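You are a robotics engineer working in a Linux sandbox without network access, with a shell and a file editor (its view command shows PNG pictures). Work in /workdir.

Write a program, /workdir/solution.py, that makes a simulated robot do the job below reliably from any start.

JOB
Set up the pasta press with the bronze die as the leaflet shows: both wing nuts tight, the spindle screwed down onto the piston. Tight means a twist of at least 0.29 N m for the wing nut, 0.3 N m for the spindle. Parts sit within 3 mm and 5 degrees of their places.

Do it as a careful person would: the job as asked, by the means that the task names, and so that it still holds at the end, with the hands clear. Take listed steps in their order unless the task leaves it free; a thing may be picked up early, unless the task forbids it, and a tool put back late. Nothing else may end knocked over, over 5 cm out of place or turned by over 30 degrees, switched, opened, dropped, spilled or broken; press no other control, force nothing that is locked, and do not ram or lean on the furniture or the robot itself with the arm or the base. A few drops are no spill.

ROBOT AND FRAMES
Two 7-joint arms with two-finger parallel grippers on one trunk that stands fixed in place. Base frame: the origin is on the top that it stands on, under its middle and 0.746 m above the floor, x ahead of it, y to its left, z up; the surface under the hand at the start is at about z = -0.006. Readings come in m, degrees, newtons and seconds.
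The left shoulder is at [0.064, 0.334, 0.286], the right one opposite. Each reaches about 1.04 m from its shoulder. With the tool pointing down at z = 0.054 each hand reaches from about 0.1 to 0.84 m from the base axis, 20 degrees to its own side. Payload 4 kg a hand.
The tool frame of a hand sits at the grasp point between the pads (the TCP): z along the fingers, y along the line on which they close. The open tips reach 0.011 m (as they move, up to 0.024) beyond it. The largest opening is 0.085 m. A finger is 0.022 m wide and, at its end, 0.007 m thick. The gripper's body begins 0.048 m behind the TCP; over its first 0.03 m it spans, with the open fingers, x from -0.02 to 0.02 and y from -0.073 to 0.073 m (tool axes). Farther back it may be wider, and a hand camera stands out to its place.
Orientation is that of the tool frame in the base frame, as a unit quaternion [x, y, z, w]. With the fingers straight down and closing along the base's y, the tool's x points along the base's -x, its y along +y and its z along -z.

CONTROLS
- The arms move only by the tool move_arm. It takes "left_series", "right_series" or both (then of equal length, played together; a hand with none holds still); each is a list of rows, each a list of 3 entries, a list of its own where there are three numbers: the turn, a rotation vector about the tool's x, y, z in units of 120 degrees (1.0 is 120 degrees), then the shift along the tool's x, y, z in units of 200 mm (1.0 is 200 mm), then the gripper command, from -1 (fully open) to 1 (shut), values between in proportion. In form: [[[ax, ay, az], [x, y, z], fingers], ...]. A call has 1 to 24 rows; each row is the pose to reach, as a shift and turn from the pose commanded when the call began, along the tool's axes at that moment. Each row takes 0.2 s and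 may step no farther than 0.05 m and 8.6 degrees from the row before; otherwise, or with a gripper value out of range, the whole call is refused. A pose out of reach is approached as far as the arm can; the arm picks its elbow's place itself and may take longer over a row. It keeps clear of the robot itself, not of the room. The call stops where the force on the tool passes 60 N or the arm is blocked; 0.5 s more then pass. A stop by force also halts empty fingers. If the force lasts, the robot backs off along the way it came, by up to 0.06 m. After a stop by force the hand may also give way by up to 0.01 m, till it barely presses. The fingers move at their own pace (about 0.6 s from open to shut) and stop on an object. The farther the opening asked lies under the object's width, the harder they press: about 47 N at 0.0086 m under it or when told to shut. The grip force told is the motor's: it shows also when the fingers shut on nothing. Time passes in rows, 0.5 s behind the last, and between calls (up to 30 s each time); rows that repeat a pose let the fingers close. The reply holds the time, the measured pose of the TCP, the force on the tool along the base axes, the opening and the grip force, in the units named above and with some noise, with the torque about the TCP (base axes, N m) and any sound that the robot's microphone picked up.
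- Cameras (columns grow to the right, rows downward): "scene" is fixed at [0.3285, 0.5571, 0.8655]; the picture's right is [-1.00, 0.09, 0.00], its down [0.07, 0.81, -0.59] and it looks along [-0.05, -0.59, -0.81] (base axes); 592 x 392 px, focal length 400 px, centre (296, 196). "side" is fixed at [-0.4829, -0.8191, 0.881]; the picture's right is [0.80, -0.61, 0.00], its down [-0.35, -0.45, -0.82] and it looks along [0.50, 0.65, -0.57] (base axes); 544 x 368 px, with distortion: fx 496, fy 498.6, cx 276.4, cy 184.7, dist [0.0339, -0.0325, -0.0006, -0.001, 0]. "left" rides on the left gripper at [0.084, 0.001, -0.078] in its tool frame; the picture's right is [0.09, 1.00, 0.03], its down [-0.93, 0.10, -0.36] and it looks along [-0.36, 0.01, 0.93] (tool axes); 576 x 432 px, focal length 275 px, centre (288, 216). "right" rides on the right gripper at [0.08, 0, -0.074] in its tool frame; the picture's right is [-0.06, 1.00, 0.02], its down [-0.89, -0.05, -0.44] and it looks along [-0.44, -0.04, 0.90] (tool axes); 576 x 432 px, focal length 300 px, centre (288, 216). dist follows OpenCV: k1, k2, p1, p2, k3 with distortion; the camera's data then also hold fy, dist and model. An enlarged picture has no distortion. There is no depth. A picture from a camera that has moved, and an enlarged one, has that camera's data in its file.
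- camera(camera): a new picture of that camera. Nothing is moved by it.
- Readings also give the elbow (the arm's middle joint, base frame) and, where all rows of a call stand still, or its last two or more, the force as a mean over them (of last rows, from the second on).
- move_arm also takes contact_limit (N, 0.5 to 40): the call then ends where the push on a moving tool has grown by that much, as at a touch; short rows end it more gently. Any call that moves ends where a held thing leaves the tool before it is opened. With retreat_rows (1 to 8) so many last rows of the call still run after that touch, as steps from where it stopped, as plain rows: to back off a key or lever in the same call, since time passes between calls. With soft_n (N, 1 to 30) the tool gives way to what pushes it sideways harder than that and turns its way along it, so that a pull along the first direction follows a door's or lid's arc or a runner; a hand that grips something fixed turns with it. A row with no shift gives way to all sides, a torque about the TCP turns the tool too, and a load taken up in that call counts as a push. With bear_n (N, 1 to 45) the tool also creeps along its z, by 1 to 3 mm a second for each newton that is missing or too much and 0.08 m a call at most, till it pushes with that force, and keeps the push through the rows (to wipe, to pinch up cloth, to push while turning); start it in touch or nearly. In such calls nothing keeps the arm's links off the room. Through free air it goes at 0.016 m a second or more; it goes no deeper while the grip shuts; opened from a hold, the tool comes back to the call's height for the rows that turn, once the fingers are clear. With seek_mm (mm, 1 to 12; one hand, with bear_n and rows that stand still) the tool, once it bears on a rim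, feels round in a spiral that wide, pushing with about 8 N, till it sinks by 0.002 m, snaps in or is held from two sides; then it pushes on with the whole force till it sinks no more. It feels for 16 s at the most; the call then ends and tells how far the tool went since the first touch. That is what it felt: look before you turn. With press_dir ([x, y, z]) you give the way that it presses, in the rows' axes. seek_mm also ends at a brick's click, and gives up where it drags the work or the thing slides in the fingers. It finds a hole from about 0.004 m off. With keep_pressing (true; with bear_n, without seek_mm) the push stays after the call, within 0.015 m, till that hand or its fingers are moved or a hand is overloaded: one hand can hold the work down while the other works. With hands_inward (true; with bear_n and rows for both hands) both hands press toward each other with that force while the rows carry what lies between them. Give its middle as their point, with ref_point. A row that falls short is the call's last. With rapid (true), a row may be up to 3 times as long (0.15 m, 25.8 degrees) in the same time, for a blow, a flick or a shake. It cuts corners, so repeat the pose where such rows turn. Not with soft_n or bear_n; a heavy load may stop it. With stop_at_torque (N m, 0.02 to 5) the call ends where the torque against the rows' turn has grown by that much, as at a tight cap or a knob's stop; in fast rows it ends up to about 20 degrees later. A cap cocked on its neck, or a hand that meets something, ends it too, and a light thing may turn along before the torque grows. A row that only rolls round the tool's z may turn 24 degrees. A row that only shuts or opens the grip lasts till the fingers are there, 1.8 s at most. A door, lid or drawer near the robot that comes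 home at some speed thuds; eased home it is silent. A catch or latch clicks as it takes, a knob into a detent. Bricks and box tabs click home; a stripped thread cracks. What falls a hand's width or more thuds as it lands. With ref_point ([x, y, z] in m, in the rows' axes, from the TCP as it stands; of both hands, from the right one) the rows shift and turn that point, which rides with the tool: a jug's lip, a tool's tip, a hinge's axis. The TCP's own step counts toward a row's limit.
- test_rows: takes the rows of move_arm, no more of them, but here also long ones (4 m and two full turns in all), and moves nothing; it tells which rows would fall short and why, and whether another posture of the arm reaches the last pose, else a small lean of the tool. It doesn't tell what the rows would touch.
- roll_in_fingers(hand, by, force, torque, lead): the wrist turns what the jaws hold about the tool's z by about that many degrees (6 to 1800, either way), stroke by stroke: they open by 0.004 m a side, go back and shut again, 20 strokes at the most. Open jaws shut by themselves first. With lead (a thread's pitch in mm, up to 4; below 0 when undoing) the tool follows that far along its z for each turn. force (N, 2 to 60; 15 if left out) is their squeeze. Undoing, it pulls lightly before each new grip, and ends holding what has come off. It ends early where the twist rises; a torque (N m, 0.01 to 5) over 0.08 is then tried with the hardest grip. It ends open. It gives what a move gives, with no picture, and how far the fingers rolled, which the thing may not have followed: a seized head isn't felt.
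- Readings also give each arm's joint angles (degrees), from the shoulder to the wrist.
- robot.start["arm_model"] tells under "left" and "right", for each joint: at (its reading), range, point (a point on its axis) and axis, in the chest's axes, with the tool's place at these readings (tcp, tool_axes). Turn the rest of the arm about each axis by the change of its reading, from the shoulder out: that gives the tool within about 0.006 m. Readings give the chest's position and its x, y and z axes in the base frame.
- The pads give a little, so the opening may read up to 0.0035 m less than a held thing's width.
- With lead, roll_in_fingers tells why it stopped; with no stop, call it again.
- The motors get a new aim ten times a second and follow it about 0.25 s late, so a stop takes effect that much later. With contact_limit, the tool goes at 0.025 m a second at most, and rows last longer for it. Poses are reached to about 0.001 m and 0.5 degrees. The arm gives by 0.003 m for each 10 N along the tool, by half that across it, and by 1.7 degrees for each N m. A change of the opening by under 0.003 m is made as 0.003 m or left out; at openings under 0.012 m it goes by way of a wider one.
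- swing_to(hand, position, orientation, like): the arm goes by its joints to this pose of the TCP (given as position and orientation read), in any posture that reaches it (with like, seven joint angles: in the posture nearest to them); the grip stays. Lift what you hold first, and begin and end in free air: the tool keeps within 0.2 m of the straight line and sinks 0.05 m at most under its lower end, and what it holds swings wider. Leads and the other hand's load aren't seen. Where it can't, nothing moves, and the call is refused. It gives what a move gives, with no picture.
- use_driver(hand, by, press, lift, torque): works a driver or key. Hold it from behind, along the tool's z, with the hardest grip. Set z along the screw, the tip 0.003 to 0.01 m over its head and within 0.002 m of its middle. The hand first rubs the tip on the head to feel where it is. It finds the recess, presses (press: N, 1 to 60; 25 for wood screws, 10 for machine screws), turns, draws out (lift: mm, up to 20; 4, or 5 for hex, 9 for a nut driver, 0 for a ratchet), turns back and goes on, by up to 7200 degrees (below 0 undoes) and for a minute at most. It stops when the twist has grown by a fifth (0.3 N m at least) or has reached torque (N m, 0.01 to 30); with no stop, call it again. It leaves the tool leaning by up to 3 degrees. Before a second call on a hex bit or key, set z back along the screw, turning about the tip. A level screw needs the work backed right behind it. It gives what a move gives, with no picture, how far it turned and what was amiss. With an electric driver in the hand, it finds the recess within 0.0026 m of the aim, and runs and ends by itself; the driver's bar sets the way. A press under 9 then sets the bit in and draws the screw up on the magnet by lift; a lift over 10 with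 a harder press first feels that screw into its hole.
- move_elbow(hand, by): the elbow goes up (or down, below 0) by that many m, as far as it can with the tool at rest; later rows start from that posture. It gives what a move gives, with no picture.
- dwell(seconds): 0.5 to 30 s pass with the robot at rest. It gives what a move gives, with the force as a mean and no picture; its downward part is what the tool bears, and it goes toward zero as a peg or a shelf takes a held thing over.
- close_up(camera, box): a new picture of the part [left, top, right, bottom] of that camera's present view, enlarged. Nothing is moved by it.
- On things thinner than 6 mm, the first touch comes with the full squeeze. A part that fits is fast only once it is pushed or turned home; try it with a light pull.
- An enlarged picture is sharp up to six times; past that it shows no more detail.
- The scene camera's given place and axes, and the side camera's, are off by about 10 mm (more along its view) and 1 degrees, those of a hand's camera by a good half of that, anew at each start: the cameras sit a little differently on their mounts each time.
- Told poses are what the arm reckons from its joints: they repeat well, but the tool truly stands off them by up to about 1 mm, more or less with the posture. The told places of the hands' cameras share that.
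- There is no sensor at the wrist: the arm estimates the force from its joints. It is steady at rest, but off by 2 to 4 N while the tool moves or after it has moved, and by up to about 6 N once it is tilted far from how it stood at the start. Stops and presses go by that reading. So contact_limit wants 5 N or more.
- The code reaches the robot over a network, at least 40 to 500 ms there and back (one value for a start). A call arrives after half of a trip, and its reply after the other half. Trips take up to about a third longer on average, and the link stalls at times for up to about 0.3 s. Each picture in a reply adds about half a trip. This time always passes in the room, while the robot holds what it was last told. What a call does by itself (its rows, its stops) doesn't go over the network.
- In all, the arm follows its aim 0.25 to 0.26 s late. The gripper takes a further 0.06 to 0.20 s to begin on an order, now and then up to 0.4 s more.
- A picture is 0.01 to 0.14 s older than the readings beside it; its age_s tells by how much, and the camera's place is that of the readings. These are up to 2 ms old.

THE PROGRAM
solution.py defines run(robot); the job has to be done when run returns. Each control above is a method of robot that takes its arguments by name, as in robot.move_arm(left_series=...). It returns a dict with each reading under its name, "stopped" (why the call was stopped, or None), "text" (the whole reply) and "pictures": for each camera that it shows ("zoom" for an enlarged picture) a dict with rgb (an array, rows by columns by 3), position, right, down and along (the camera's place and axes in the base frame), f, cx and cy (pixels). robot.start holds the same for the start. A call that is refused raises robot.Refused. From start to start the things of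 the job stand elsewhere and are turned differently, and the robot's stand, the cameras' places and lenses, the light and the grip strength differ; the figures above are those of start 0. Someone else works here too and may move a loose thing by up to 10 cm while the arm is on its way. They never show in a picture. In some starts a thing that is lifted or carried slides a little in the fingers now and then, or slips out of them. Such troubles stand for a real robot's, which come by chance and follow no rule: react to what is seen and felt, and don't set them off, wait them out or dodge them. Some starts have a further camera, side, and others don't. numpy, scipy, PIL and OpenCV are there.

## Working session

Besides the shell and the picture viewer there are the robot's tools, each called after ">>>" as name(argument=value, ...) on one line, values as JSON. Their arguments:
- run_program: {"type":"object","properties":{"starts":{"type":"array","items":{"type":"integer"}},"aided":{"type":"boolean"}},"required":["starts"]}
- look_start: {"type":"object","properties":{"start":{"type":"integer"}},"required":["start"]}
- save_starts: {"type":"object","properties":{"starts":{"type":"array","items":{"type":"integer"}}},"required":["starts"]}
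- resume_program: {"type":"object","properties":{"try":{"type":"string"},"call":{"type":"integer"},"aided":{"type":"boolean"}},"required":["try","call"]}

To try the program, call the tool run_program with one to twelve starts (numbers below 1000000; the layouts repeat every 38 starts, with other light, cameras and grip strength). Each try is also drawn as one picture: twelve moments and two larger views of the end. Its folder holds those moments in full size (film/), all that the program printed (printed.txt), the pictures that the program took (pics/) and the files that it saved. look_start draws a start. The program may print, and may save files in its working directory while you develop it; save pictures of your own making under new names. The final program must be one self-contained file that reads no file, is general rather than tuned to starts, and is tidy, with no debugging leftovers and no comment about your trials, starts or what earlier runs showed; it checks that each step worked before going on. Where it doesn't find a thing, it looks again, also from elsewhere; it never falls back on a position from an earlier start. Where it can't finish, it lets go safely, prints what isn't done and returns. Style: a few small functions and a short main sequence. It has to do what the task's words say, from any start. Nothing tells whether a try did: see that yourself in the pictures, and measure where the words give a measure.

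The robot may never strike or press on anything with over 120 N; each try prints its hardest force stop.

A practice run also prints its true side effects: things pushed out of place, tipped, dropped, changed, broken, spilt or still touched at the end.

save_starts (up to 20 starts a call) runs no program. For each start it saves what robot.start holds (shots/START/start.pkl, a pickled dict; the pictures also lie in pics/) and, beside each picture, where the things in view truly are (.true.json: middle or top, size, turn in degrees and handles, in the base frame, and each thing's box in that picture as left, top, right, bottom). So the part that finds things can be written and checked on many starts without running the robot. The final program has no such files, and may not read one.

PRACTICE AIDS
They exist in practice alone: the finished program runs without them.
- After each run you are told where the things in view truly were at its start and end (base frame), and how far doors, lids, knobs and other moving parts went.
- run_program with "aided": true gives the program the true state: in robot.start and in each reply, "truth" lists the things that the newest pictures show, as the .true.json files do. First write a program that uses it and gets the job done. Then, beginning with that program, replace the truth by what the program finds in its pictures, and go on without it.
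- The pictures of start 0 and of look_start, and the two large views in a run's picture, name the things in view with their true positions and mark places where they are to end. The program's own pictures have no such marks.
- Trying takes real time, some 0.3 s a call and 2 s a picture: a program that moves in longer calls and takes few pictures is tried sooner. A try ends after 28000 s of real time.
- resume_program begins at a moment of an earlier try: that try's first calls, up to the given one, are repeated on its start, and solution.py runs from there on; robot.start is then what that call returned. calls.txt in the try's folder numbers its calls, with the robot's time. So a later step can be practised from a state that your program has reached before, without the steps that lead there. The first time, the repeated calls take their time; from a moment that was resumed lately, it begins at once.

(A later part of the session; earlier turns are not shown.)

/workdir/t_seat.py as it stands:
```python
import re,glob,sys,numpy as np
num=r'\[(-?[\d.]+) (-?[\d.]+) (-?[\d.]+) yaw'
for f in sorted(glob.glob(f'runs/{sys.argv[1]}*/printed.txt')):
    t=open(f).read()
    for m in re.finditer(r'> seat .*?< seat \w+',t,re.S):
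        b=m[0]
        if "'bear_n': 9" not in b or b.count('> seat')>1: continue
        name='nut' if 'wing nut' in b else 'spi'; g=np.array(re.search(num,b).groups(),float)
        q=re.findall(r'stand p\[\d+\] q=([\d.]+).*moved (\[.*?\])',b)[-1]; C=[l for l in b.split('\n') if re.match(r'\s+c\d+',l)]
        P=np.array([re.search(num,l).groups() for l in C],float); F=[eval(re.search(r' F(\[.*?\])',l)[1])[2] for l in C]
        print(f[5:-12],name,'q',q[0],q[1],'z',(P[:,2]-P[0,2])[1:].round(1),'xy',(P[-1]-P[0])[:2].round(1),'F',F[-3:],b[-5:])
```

```bash
cd /workdir; for s in 71 72; do echo == $s; grep -E 'Trouble|^END|CRASH|set up|Not done' runs/075_start$s/printed.txt | cut -c1-200; done; python3 t_seat.py 075; for s in 36 29; do echo == $s; grep -E '^##|Trouble|^END' runs/075_start$s/printed.txt | cut -c1-170; done
```

```text
== 71
Trouble: the right arm stopped: stopped in row 4 (right hand): the held thing left the tool; the commanded pose is now the measured one
Trouble: the right arm stopped: stopped in row 5 (right hand): the held thing left the tool; the commanded pose is now the measured one
Trouble: the fingers missed the wing nut
Trouble: the fingers missed the wing nut
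The press is set up.
END (0.104, 'left', 5) c1000 t1678 r2177 cpu202 mem324
== 72
The press is set up.
END (0.108, 'left', 5) c919 t1655 r2095 cpu189 mem340
075_start71 nut q 0.79 [ 0.2 -0.   0. ] z [-1.4 -1.8 -1.8] xy [-0.1  0.4] F [8.5, 8.1, -5.1]  True
075_start71 nut q 0.00 [0. 0. 0.] z [-0.5 -1.4 -1.4] xy [ 0.4 -0.1] F [8.0, 10.8, -4.2]  True
075_start71 spi q 0.85 [-0.1 -0.1  0. ] z [-1.7 -3.4 -3.3] xy [0.  0.7] F [7.0, 6.6, -7.8]  True
075_start72 nut q 0.74 [-0.  0.  0.] z [-0.5 -0.8 -0.7] xy [0.1 0.2] F [7.7, 9.5, -7.0]  True
075_start72 nut q 0.00 [0. 0. 0.] z [-0.6 -0.9 -0.9] xy [ 0.2 -1.1] F [9.8, 8.9, -3.9]  True
075_start72 spi q 0.81 [-0.1  0.1  0. ] z [-1.3 -3.  -2.9] xy [-0.2  0.5] F [8.2, 8.0, -3.7]  True
== 36
## at [204.2 -281.6 28.9 yaw 58.3 tilt 0.0] 0
## up [-0.0 -0.0 33.6 yaw -90.0 tilt 180.0] hand [204.2 -281.6 62.4 yaw -31.7 tilt 180.0] goal [390.0 -140.0 -6.5 yaw 30.0 tilt 0.0]
## opening 0.042 0.04127517892502465
## at [390.0 -140.1 -5.1 yaw 30.3 tilt 0.1] 0
## lay [0.0 5.3 32.6 yaw -90.0 tilt 160.0] hand [387.4 -135.5 27.6 yaw -59.7 tilt 160.0] goal [160.0 8.5 0.9 yaw 0.0 tilt 60.0]
## opening 0.042 0.04127517892502465
## at [159.4 -2.5 8.3 yaw 0.8 tilt 121.0] 0
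## lay [-0.1 16.0 3.9 yaw 90.3 tilt 60.0] hand [159.5 -14.0 20.0 yaw -89.4 tilt 179.0] goal [385.8 -132.7 6.6 yaw 30.2 tilt 121.0]
## opening 0.0424 0.04127517892502465
## at [384.9 -131.7 6.5 yaw 31.5 tilt 120.8] 0
## up [-0.1 17.7 2.8 yaw -89.7 tilt 60.0] hand [390.9 -141.6 20.3 yaw 121.4 tilt 179.2] goal [160.0 9.8 2.0 yaw -0.0 tilt 90.0]
## opening 0.042 0.04127517892502465
## at [161.8 9.8 2.7 yaw 1.3 tilt 90.4] -6
## up [-1.9 17.7 17.9 yaw -83.9 tilt 105.0] hand [162.2 -8.2 20.4 yaw -88.7 tilt 164.6] goal [390.9 -136.5 -3.3 yaw -20.7 tilt 22.0]
## opening 0.0424 0.04127517892502465
## at [390.2 -129.2 -5.6 yaw 160.8 tilt 0.0] 0
## lay [0.0 5.3 32.6 yaw -90.0 tilt 160.0] hand [388.5 -134.2 27.0 yaw 70.8 tilt 160.0] goal [160.0 8.5 0.9 yaw 0.0 tilt 60.0]
## opening 0.042 0.04127517892502465
## at [160.6 -1.9 8.1 yaw 0.9 tilt 121.0] 0
## lay [-0.1 16.0 3.9 yaw 90.2 tilt 60.0] hand [160.8 -13.5 19.8 yaw -89.2 tilt 179.0] goal [385.8 -132.7 6.6 yaw 30.1 tilt 121.0]
## opening 0.0424 0.04127517892502465
## at [385.7 -132.8 7.0 yaw 32.4 tilt 120.8] -1
## up [-0.3 22.3 13.3 yaw 90.8 tilt 105.0] hand [397.8 -152.2 19.3 yaw 122.0 tilt 134.2] goal [391.4 -145.1 -1.9 yaw -165.6 tilt 33.0]
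## opening 0.0424 0.04127517892502465
## at [399.4 -152.0 -6.0 yaw 17.0 tilt 0.0] 0
## lay [0.0 5.3 32.6 yaw -90.0 tilt 160.0] hand [397.9 -146.9 26.6 yaw -73.0 tilt 160.0] goal [160.0 8.5 0.9 yaw 0.0 tilt 60.0]
## opening 0.042 0.04127517892502465
## at [159.4 -2.9 8.0 yaw 1.6 tilt 121.1] 0
## lay [0.1 16.0 3.9 yaw 89.7 tilt 60.0] hand [159.8 -14.5 19.7 yaw -88.2 tilt 178.9] goal [385.8 -132.7 6.6 yaw 29.8 tilt 121.0]
## opening 0.042 0.04127517892502465
## at [385.0 -132.1 7.0 yaw 32.8 tilt 120.8] 0
## up [-0.1 22.3 13.3 yaw 90.3 tilt 105.0] hand [397.4 -151.4 19.4 yaw 122.7 tilt 134.2] goal [391.4 -145.1 -1.9 yaw -165.3 tilt 33.0]
## opening 0.042 0.04127517892502465
## at [397.5 -151.8 -5.2 yaw 20.1 tilt 0.0]
END (0.279, 'left', 370) c713 t1163 r1440 cpu381 mem329
== 29
## at [335.5 -258.0 32.6 yaw 145.6 tilt 0.0] 0
## up [0.0 0.0 33.7 yaw 90.0 tilt 180.0] hand [335.5 -258.0 66.3 yaw -124.4 tilt 180.0] goal [110.0 -150.0 -2.1 yaw 180.0 tilt 0.0]
## opening 0.0429 0.0419169443801176
## at [110.5 -151.5 -1.6 yaw -180.0 tilt 0.4] 0
## lay [0.0 9.8 35.9 yaw 90.0 tilt 175.0] hand [110.4 -161.5 34.3 yaw -90.0 tilt 174.6] goal [405.7 132.5 5.4 yaw 150.0 tilt 60.0]
## opening 0.0432 0.0419169443801176
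## at [407.4 131.4 7.1 yaw 151.7 tilt 90.3] 3
## lay [1.0 16.6 5.5 yaw -93.4 tilt 65.0] hand [410.1 136.4 23.7 yaw -118.3 tilt 155.3] goal [110.0 -158.5 11.2 yaw 178.3 tilt 121.0]
## no room
## at [407.0 131.7 6.7 yaw 151.1 tilt 90.2] 2
## lay [0.8 19.7 8.0 yaw -92.3 tilt 75.0] hand [410.9 138.8 26.3 yaw -118.9 tilt 165.2] goal [116.0 -156.0 11.2 yaw -136.2 tilt 121.0]
## Trouble: lay the fingers missed the wing nut
## at [407.1 130.8 6.9 yaw 152.3 tilt 90.2] 12
## up [3.4 16.3 25.0 yaw -101.6 tilt 125.0] hand [418.7 153.0 23.5 yaw 62.4 tilt 144.8] goal [110.0 -150.0 -2.1 yaw -63.4 tilt 0.0]
## opening 0.0429 0.0419169443801176
## at [110.1 -150.8 -0.6 yaw -63.4 tilt 0.1] 0
## lay [0.0 2.6 33.4 yaw 90.0 tilt 170.0] hand [112.5 -149.6 32.9 yaw 26.6 tilt 169.9] goal [405.7 132.5 5.4 yaw 150.0 tilt 60.0]
## opening 0.0429 0.0419169443801176
## at [406.8 131.2 6.8 yaw 150.0 tilt 90.3] 2
## lay [0.6 19.7 8.0 yaw -91.7 tilt 75.0] hand [410.9 138.3 26.4 yaw -119.9 tilt 165.3] goal [116.0 -156.0 11.2 yaw -135.9 tilt 121.0]
## opening 0.0423 0.0419169443801176
## Trouble: lay the left arm stopped: stopped in row 12 (left hand): the held thing left the tool; the commanded pose is now the measure
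## at [350.2 -7.4 6.3 yaw -107.3 tilt 89.7] -7
## no plan lay
## at [350.2 -7.4 6.3 yaw -107.3 tilt 89.7] -7
## no plan up
## at [350.2 -7.4 6.3 yaw -107.3 tilt 89.7] -7
## no plan up
## at [350.2 -7.4 6.3 yaw -107.3 tilt 89.7] -7
## no plan lay
## at [350.2 -7.4 6.3 yaw -107.3 tilt 89.7] -7
## no plan up
## at [350.2 -7.4 6.3 yaw -107.3 tilt 89.7] -7
## no plan up
## at [350.2 -7.4 6.3 yaw -107.3 tilt 89.7]
END (0.117, 'left', 187) c519 t606 r2287 cpu1081 mem341
```

```bash
cd /workdir && for s in 71 29; do echo == $s; grep -n -B4 'fingers missed' runs/075_start$s/printed.txt | cut -c1-230; done; grep -n '^> pick' runs/075_start71/printed.txt | cut -c1-170; head -3 runs/075_start71/calls.txt | cut -c1-200
```

```text
== 71
1192-   c671 t1102 r {'stop_at_torque': 0.8, 'bear_n': 5} [564.5 -50.4 165.0 yaw 115.2 tilt 179.6] F[-1.1, 1.4, 2.0] T[-0.07, -0.21, 1.06] w19.2 g29.6 stopped in row 7 (right hand): the torque grew by the amount asked; the command
1193-   c672 t1107 r {'stop_at_torque': 0.8} [564.5 -50.2 164.9 yaw 101.2 tilt 179.5] F[-0.5, 1.0, 0.4] T[-0.16, -0.43, 1.58] w22.1 g29.5  
1194-   c675 t1111 r {'stop_at_torque': 5.0} [564.6 -51.2 194.7 yaw 99.7 tilt 179.5] F[-0.7, 1.2, 1.1] T[-0.17, -0.03, 0.05] w34.9 g0.0  
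1195-   c676 t1113 r {'contact_limit': 8} [565.1 -50.5 165.3 yaw 99.7 tilt 179.8] F[0.1, 0.9, 1.1] T[-0.04, 0.18, 0.14] w34.9 g0.1  
1196:Trouble: the fingers missed the wing nut
--
1277-   c739 t1236 r {'stop_at_torque': 0.6500000000000001, 'bear_n': 5} [452.8 -43.1 164.4 yaw 13.6 tilt 179.6] F[-0.3, 1.3, 2.6] T[-0.42, -0.02, 1.01] w19.5 g29.5 stopped in row 18 (right hand): the torque grew by the amount ask
1278-   c740 t1242 r {'stop_at_torque': 0.8} [452.8 -43.1 164.2 yaw -0.1 tilt 179.7] F[0.8, -0.1, 1.7] T[-0.19, 0.13, 1.64] w22.1 g29.5  
1279-   c743 t1245 r {'stop_at_torque': 5.0} [453.0 -43.2 194.1 yaw -0.7 tilt 179.7] F[-0.9, 0.9, 0.2] T[-0.16, -0.05, 0.04] w34.6 g0.0  
1280-   c744 t1247 r {'contact_limit': 8} [452.6 -43.2 165.2 yaw -1.1 tilt 179.8] F[-1.7, 1.0, 1.2] T[-0.18, -0.22, 0.22] w34.6 g0.1  
1281:Trouble: the fingers missed the wing nut
== 29
398-> pick c223 t373 r396  wing nut[407.1 130.8 6.9 yaw 152.3 tilt 90.2] grasp left w42 [0.8 19.7 8.0 yaw -92.3 tilt 75.0]
399-   c224 t377 l {'contact_limit': 8} [413.6 136.9 26.6 yaw -120.3 tilt 162.1] F[0.1, -0.5, -0.6] T[0.25, -0.24, 0.43] w54.5 g0.1  
400-   c225 t379 l {} [414.5 135.9 29.8 yaw -120.2 tilt 162.6] F[0.6, -0.6, 1.2] T[0.22, -0.13, 0.18] w31.3 g1.3 stopped in row 2 (left hand): the held thing left the tool; the commanded pose is now the  
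401-   SHORT c225 left want [413.6 136.5 26.3 yaw -120.1 tilt 162.5] is [414.5 135.9 29.8 yaw -120.2 tilt 162.6] q[ 14.  51. -38. 103.  49.  60.  39.] model[ 39.  44.   0. 104.  19.  45.  66.] F[ 0.6 -0.6  1.2] | ''
402:## Trouble: lay the fingers missed the wing nut
285:> pick c99 t149 r181  bronze die[548.4 -237.2 -6.7 yaw 86.0 tilt 0.0] grasp right w50 [0.0 -0.0 27.2 yaw -75.0 tilt 180.0]
301:> pick c123 t178 r211  bronze die[553.0 -233.5 -6.8 yaw 0.0 tilt 0.0] grasp right w50 [0.0 0.0 27.2 yaw 15.0 tilt 180.0]
324:> pick c154 t216 r254  barrel[320.9 98.0 -7.1 yaw 86.0 tilt 0.0] grasp right w56 [0.0 -0.0 76.2 yaw -30.0 tilt 180.0]
350:> pick c186 t259 r305  piston[219.0 177.3 -8.0 yaw 86.0 tilt 0.0] grasp right w14 [0.0 -0.0 45.4 yaw -15.0 tilt 180.0]
384:> pick c221 t308 r365  yoke[413.5 -210.7 -6.7 yaw 131.6 tilt 0.0] grasp right w44 [-0.0 0.0 25.1 yaw 180.0 tilt 180.0]
454:> pick c261 t361 r435  wing nut[854.9 -148.5 27.4 yaw 143.7 tilt 0.0] grasp right w41 [0.0 7.7 31.5 yaw -90.0 tilt 150.0]
494:> pick c282 t387 r467  wing nut[470.8 -269.7 -4.9 yaw 179.9 tilt 0.1] grasp right w41 [-0.0 -0.0 33.6 yaw -90.0 tilt 180.0]
787:> pick c324 t444 r542  wing nut[459.1 -271.0 -7.0 yaw -0.1 tilt 0.0] grasp right w41 [0.0 0.0 33.6 yaw 90.0 tilt 180.0]
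962:> pick c476 t713 r859  wing nut[818.9 -89.6 26.7 yaw 110.6 tilt 0.0] grasp right w41 [0.0 5.3 32.6 yaw -90.0 tilt 160.0]
1001:> pick c496 t737 r891  wing nut[469.7 -270.4 -5.0 yaw 15.3 tilt 0.2] grasp right w41 [-0.0 -0.0 33.6 yaw -90.0 tilt 180.0]
1349:> pick c798 t1317 r1656  spindle[449.1 28.4 0.9 yaw 177.5 tilt 86.0] grasp right w15 [0.0 18.2 53.8 yaw -90.0 tilt 95.0]
1437:> pick c835 t1367 r1718  spindle[403.8 -270.8 1.0 yaw 89.7 tilt 86.1] grasp right w15 [2.6 17.7 55.7 yaw -98.4 tilt 125.0]
1476:> pick c856 t1398 r1756  spindle[469.4 -269.6 -7.5 yaw -171.6 tilt 0.2] grasp right w26 [-0.0 0.0 95.2 yaw 180.0 tilt 180.0]
1 1.0 s move_arm
2 1.1 s camera
3 2.2 s move_arm
```

```bash
cd /workdir; sed -n '1186,1300p' runs/075_start71/printed.txt | grep -v -e 'fit#' -e SHORT -e 'find ' | cut -c1-200; python3 - <<'E'
import re,glob
# standing torque after each tightening stop, and what followed
for f in sorted(glob.glob('runs/0[67][4578]*/printed.txt')):
    L=[l for l in open(f) if re.match(r'\s+c\d+|[<>] wind',l)]; out=[]; on=False
    for l in L:
        if l.startswith('> wind'): on=' 720 2 ' in l; out+=['|']*on
        elif on and 'contact_limit' in l: t0=eval(re.search(r' T(\[.*?\])',l)[1])[2]
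        elif on and re.search(r"torque': 0\.",l):
            t=eval(re.search(r' T(\[.*?\])',l)[1])[2]-t0
            if t>.3 or 'stopped' in l: out.append(f"{t:.2f}{'s' if 'stopped' in l else ''}{'' if 'bear' in l else 'C'}/w{re.search(r' w([0-9.]+)',l)[1]}")
    if out: print(f[5:-12],' '.join(out))
E
```

```text
   c662 t1073 r {'stop_at_torque': 0.8, 'bear_n': 5} [565.9 -50.8 164.4 yaw 1.3 tilt 179.7] F[-1.6, 0.3, 3.8] T[-0.29, -0.25, 0.26] w16.6 g28.5  
   c663 t1079 r {'stop_at_torque': 0.8, 'bear_n': 5} [565.5 -50.9 164.2 yaw -33.8 tilt 179.7] F[-1.3, 0.1, 5.9] T[-0.42, -0.29, 0.65] w17.6 g30.0  
   c664 t1081 r {'stop_at_torque': 0.44000000000000006, 'bear_n': 5} [565.2 -50.7 164.2 yaw -42.2 tilt 179.8] F[-0.4, 1.2, 1.4] T[-0.17, -0.09, 0.55] w17.6 g29.2 stopped in row 5 (right hand): the tor
   c665 t1088 r {'stop_at_torque': 0.8} [565.1 -50.6 163.9 yaw -55.9 tilt 179.7] F[0.3, 1.2, 0.9] T[-0.21, -0.09, 0.91] w18.2 g29.6  
   c668 t1094 r {'stop_at_torque': 5.0} [565.3 -51.0 193.7 yaw 124.1 tilt 179.7] F[-0.6, 1.5, -0.3] T[-0.29, 0.06, 0.15] w27.2 g0.1  
   c669 t1097 r {'contact_limit': 8} [564.8 -51.1 165.2 yaw 123.9 tilt 179.7] F[-0.6, 0.7, 0.0] T[-0.08, -0.16, 0.12] w27.2 g0.0  
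   c671 t1102 r {'stop_at_torque': 0.8, 'bear_n': 5} [564.5 -50.4 165.0 yaw 115.2 tilt 179.6] F[-1.1, 1.4, 2.0] T[-0.07, -0.21, 1.06] w19.2 g29.6 stopped in row 7 (right hand): the torque grew by the 
   c672 t1107 r {'stop_at_torque': 0.8} [564.5 -50.2 164.9 yaw 101.2 tilt 179.5] F[-0.5, 1.0, 0.4] T[-0.16, -0.43, 1.58] w22.1 g29.5  
   c675 t1111 r {'stop_at_torque': 5.0} [564.6 -51.2 194.7 yaw 99.7 tilt 179.5] F[-0.7, 1.2, 1.1] T[-0.17, -0.03, 0.05] w34.9 g0.0  
   c676 t1113 r {'contact_limit': 8} [565.1 -50.5 165.3 yaw 99.7 tilt 179.8] F[0.1, 0.9, 1.1] T[-0.04, 0.18, 0.14] w34.9 g0.1  
Trouble: the fingers missed the wing nut
> recover c677 t1115 r1355 
> tighten c679 t1117 r1358  5
> run_down c679 t1117 r1358  5
> gauge c679 t1117 r1358   wing nut[564.9 -50.4 136.8 yaw -80.0 tilt 0.0]
< gauge -0.00069
> wind c690 t1131 r1372   wing nut[564.8 -50.3 137.4 yaw -40.8 tilt 0.0] 720 2 0.80000
   c695 t1141 r {'contact_limit': 8} [564.7 -49.9 166.1 yaw 138.9 tilt 180.0] F[0.1, 1.2, 0.6] T[-0.16, 0.08, 0.12] w29.1 g0.0  
   c697 t1146 r {'stop_at_torque': 0.8, 'bear_n': 5} [565.1 -50.7 165.4 yaw 109.3 tilt 179.8] F[-0.8, 1.5, -0.2] T[-0.33, -0.16, 0.39] w17.3 g28.7 stopped in row 17 (right hand): the torque grew by th
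   c698 t1148 r {'stop_at_torque': 0.8} [565.1 -50.7 165.4 yaw 108.2 tilt 179.8] F[-0.2, 1.5, 1.9] T[-0.37, -0.15, 0.66] w17.3 g28.9 stopped in row 4 (right hand): the torque grew by the amount asked;
< wind True
> gauge c700 t1150 r1400   wing nut[564.8 -50.3 137.3 yaw -71.4 tilt 0.0]
< gauge -0.00070
> tighten c711 t1164 r1416  4
> run_down c711 t1164 r1416  4
> gauge c711 t1164 r1416   wing nut[452.6 -43.0 137.8 yaw 34.2 tilt 0.0]
< gauge 0.00014
> wind c721 t1181 r1434   wing nut[452.8 -43.0 137.9 yaw 34.2 tilt 0.0] 720 2 0.80000
   c726 t1194 r {'contact_limit': 8} [452.6 -43.4 165.7 yaw 34.3 tilt 179.9] F[-0.2, 1.1, 1.2] T[-0.25, -0.14, 0.18] w28.8 g0.1  
   c728 t1200 r {'stop_at_torque': 0.8, 'bear_n': 5} [453.3 -43.2 164.9 yaw 1.1 tilt 179.8] F[-1.7, 0.0, 5.7] T[-0.26, -0.11, 0.46] w17.3 g25.0  
   c729 t1204 r {'stop_at_torque': 0.7600000000000002, 'bear_n': 5} [453.3 -43.3 164.7 yaw -32.6 tilt 179.8] F[-2.2, 0.8, 5.2] T[-0.35, -0.23, 0.62] w17.3 g25.6  
   c730 t1208 r {'stop_at_torque': 0.6000000000000002, 'bear_n': 5} [453.2 -43.4 164.6 yaw -66.6 tilt 179.8] F[-2.4, 0.1, 5.9] T[-0.38, -0.28, 0.55] w17.6 g25.9  
   c731 t1213 r {'stop_at_torque': 0.6700000000000002, 'bear_n': 5} [453.1 -43.1 164.1 yaw -98.6 tilt 179.8] F[-1.8, 1.0, 4.7] T[-0.59, -0.19, 0.86] w17.9 g26.7  
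   c734 t1220 r {'stop_at_torque': 5.0} [453.3 -43.2 191.9 yaw 81.2 tilt 179.6] F[-0.8, 0.7, 1.0] T[-0.13, -0.19, 0.11] w26.2 g0.0  
   c735 t1222 r {'contact_limit': 8} [452.5 -43.3 164.5 yaw 81.1 tilt 180.0] F[-0.2, 1.1, 0.7] T[-0.14, 0.04, 0.19] w26.2 g0.0  
   c736 t1222 r {'contact_limit': 8} [452.7 -43.4 165.6 yaw 81.1 tilt 180.0] F[0.1, 1.2, 1.6] T[-0.16, 0.1, 0.14] w26.2 g0.1  
   c738 t1229 r {'stop_at_torque': 0.8, 'bear_n': 5} [453.0 -43.1 165.3 yaw 45.0 tilt 179.6] F[-0.2, 1.1, 6.2] T[-0.49, 0.0, 0.97] w17.9 g29.2  
   c739 t1236 r {'stop_at_torque': 0.6500000000000001, 'bear_n': 5} [452.8 -43.1 164.4 yaw 13.6 tilt 179.6] F[-0.3, 1.3, 2.6] T[-0.42, -0.02, 1.01] w19.5 g29.5 stopped in row 18 (right hand): the torq
   c740 t1242 r {'stop_at_torque': 0.8} [452.8 -43.1 164.2 yaw -0.1 tilt 179.7] F[0.8, -0.1, 1.7] T[-0.19, 0.13, 1.64] w22.1 g29.5  
   c743 t1245 r {'stop_at_torque': 5.0} [453.0 -43.2 194.1 yaw -0.7 tilt 179.7] F[-0.9, 0.9, 0.2] T[-0.16, -0.05, 0.04] w34.6 g0.0  
   c744 t1247 r {'contact_limit': 8} [452.6 -43.2 165.2 yaw -1.1 tilt 179.8] F[-1.7, 1.0, 1.2] T[-0.18, -0.22, 0.22] w34.6 g0.1  
Trouble: the fingers missed the wing nut
> recover c745 t1249 r1572 
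> tighten c747 t1251 r1574  4
> run_down c747 t1251 r1574  4
> gauge c747 t1251 r1574   wing nut[452.8 -43.0 137.0 yaw 179.2 tilt 0.0]
065_start21 | 0.32/w15.6 0.61/w16.1 0.31s/w16.1 0.37sC/w16.1 | 0.31/w15.6 0.32/w16.1 0.55/w16.1 0.66/w16.1 0.57s/w16.1 0.38sC/w16.1 | -0.07s/w23.9 -0.15sC/w23.9
065_start23 | -0.03s/w17.1 -0.03sC/w17.1 | 0.32/w17.1 0.77/w17.1 0.33s/w17.1 0.53sC/w17.1 | -0.15s/w25.9 -0.19sC/w25.9
065_start26 | 0.06s/w17.3 0.64C/w17.3 0.44s/w17.3 0.50sC/w17.3 | 0.52/w17.3 0.34/w17.3 0.68/w17.3 0.82/w17.3 -0.01s/w17.3 0.22sC/w17.3 | -0.02s/w26.4 -0.01sC/w26.4
065_start59 | 0.30s/w16.1 0.17sC/w16.1 | 0.39/w16.1 0.48/w16.1 0.85/w15.7 0.98/w16.1 0.40s/w15.7 0.50sC/w16.1 | -0.10s/w24.1 -0.06sC/w24.1
067_start101 | 0.66/w16.9 0.34s/w16.9 0.47sC/w16.9 | 0.37/w16.9 0.57/w16.9 1.08/w17.2 0.73s/w17.2 0.65sC/w17.2 | -0.11s/w25.5 -0.06sC/w25.5
067_start102 | 0.29s/w17.2 0.42sC/w17.2 | 0.49/w17.2 0.65/w17.5 0.47s/w17.5 0.46sC/w17.5 | 0.36/w26.4 0.36s/w26.4 0.31sC/w26.4
067_start135 | 0.01s/w16.0 0.20sC/w16.0 | 0.34/w16.0 0.44/w16.0 0.51/w16.0 0.44s/w16.0 0.70sC/w16.0 | 0.13s/w24.1 -0.05sC/w24.1
067_start153 | 0.32/w17.3 -0.02s/w17.3 -0.11sC/w17.3 | 0.58/w17.3 0.43/w17.3 0.97/w17.3 0.61s/w17.3 0.37sC/w17.3 | 0.29s/w26.5 0.17sC/w26.5
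067_start155 | 0.58/w16.0 0.93s/w17.6 1.27C/w20.4 0.81s/w21.6 0.95sC/w21.6 | 0.60/w16.4 0.84/w16.8 0.97/w17.6 1.54/w22.4 1.81/w24.4 | 0.39s/w16.0 0.76sC/w16.8 | 0.36s/w24.4 0.37sC/w24.4
067_start160 | 0.44/w17.2 0.10s/w17.2 0.34sC/w17.2 | 0.42/w17.2 0.67/w17.5 0.67/w17.5 1.35/w18.2 0.31s/w17.5 0.59sC/w17.5 | -0.07s/w26.4 -0.20sC/w26.4
067_start164 | 0.32/w15.5 0.30s/w15.5 0.31sC/w15.5 | 0.43/w15.5 0.42/w15.5 0.33s/w15.5 0.97C/w15.5 0.48s/w15.5 0.53sC/w15.5 | 0.17s/w23.9 0.25sC/w23.9
067_start99 | 0.38/w17.2 0.95/w17.6 0.67s/w17.2 0.60sC/w17.2 | 0.50/w17.2 0.54/w17.2 1.24/w17.6 0.65s/w17.6 0.51sC/w17.6 | -0.11s/w26.5 0.08sC/w26.5
068_start114 | 0.44/w16.0 0.85/w16.3 0.14s/w16.0 0.51sC/w16.0 | 0.38/w16.0 0.41/w16.0 0.54/w16.0 0.34/w16.0 0.87/w16.3 0.13s/w16.0 0.31sC/w16.0 | 0.69/w24.3 -0.01s/w24.3 0.08sC/w24.3
068_start119 | 0.33/w16.4 0.78/w16.8 0.02s/w16.4 0.36sC/w16.4 | 0.33/w16.4 0.34/w16.4 0.35/w16.4 0.48/w16.4 0.40/w16.8 0.83/w16.8 0.35s/w16.8 0.59sC/w16.8 | 0.33/w25.2 0.45s/w25.2 0.41sC/w25.2
068_start126 | 0.52/w16.0 0.19s/w15.6 0.68C/w15.6 -0.25s/w15.6 0.31sC/w15.6 | 0.37/w16.0 0.48/w16.0 0.60/w15.6 0.68/w16.0 0.14s/w16.0 0.33C/w15.6 -0.11s/w15.6 -0.10sC/w15.6 | 0.11s/w24.5 -0.06sC/w24.5
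068_start131 | 0.31/w17.3 0.14s/w17.6 0.12sC/w17.6 | 0.34/w16.7 0.48/w17.3 0.30s/w17.3 1.03C/w18.0 0.59s/w17.6 0.66sC/w17.6 | 0.69/w25.6 0.09s/w25.9 0.12sC/w25.6
074_start33 | -0.06s/w16.8 0.15sC/w16.8 | 0.32/w16.8 0.39/w16.8 0.45/w16.8 0.63s/w16.8 0.47sC/w16.8 | 0.34/w26.0 0.02s/w25.6 0.13sC/w25.6
074_start34 | 0.50/w16.3 -0.16s/w16.3 0.09sC/w16.3 | 0.46/w16.3 0.31/w16.3 0.29s/w16.3 0.34sC/w16.8 | 0.36/w24.8 -0.02s/w24.8 -0.03sC/w24.8
074_start35 | 0.47/w15.6 0.01s/w15.6 -0.04sC/w15.6 | 0.46/w15.6 0.42/w15.6 0.33/w15.6 0.48/w15.6 0.41s/w15.6 0.09sC/w15.6 | -0.12s/w23.9 -0.13sC/w23.9
075_start71 | 0.57/w17.6 0.47s/w17.6 0.83C/w18.2 0.94s/w19.2 1.46C/w22.1 | 0.27s/w17.3 0.54sC/w17.3 | 0.44/w17.3 0.37/w17.6 0.68/w17.9 0.83/w17.9 0.87s/w19.5 1.50C/w22.1 | 0.31s/w17.3 0.66sC/w18.2 | 0.36s/w25.9 0.42sC/w25.9
075_start72 | 0.68/w16.3 0.21s/w16.3 0.13sC/w16.3 | 0.32/w16.3 0.36/w16.3 0.62/w16.3 0.57s/w16.3 0.80sC/w16.3 | 0.45/w25.2 0.48/w24.8 -0.01s/w24.8 0.09sC/w24.5
```

```bash
cd /workdir && wc -l src/*.py && cat build.py ed.py
```

```text
   85 src/a_head.py
  182 src/b_shapes.py
  227 src/c_vision.py
  226 src/d_arm.py
   87 src/dev.py
  293 src/e_bench.py
  313 src/f_handling.py
  257 src/g_job.py
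   21 src/x_121.py
   18 src/x_exp.py
   32 src/x_jump.py
    8 src/x_nod.py
   21 src/x_nut.py
    5 src/x_res.py
    3 src/x_state.py
   18 src/x_topple.py
    6 src/x_wing.py
 1802 total
import sys,glob
parts=sorted(glob.glob('/workdir/src/[a-w]_*.py'))+[f'/workdir/src/{n}.py' for n in sys.argv[1:]]
open('/workdir/solution.py','w').write(''.join(open(p).read() for p in parts).rstrip()+'\n')
def sub(path,a,b,n=1):
    path='/workdir/src/'+path+'.py'; s=open(path).read(); assert s.count(a)>=1,(path,a); open(path,'w').write(s.replace(a,b) if n==0 else s.replace(a,b,n))
def cut(path,a,z,b):
    """replace from a up to (not including) z"""
    path='/workdir/src/'+path+'.py'; s=open(path).read(); i=s.index(a); j=s.index(z,i+1); open(path,'w').write(s[:i]+b+s[j:])
```

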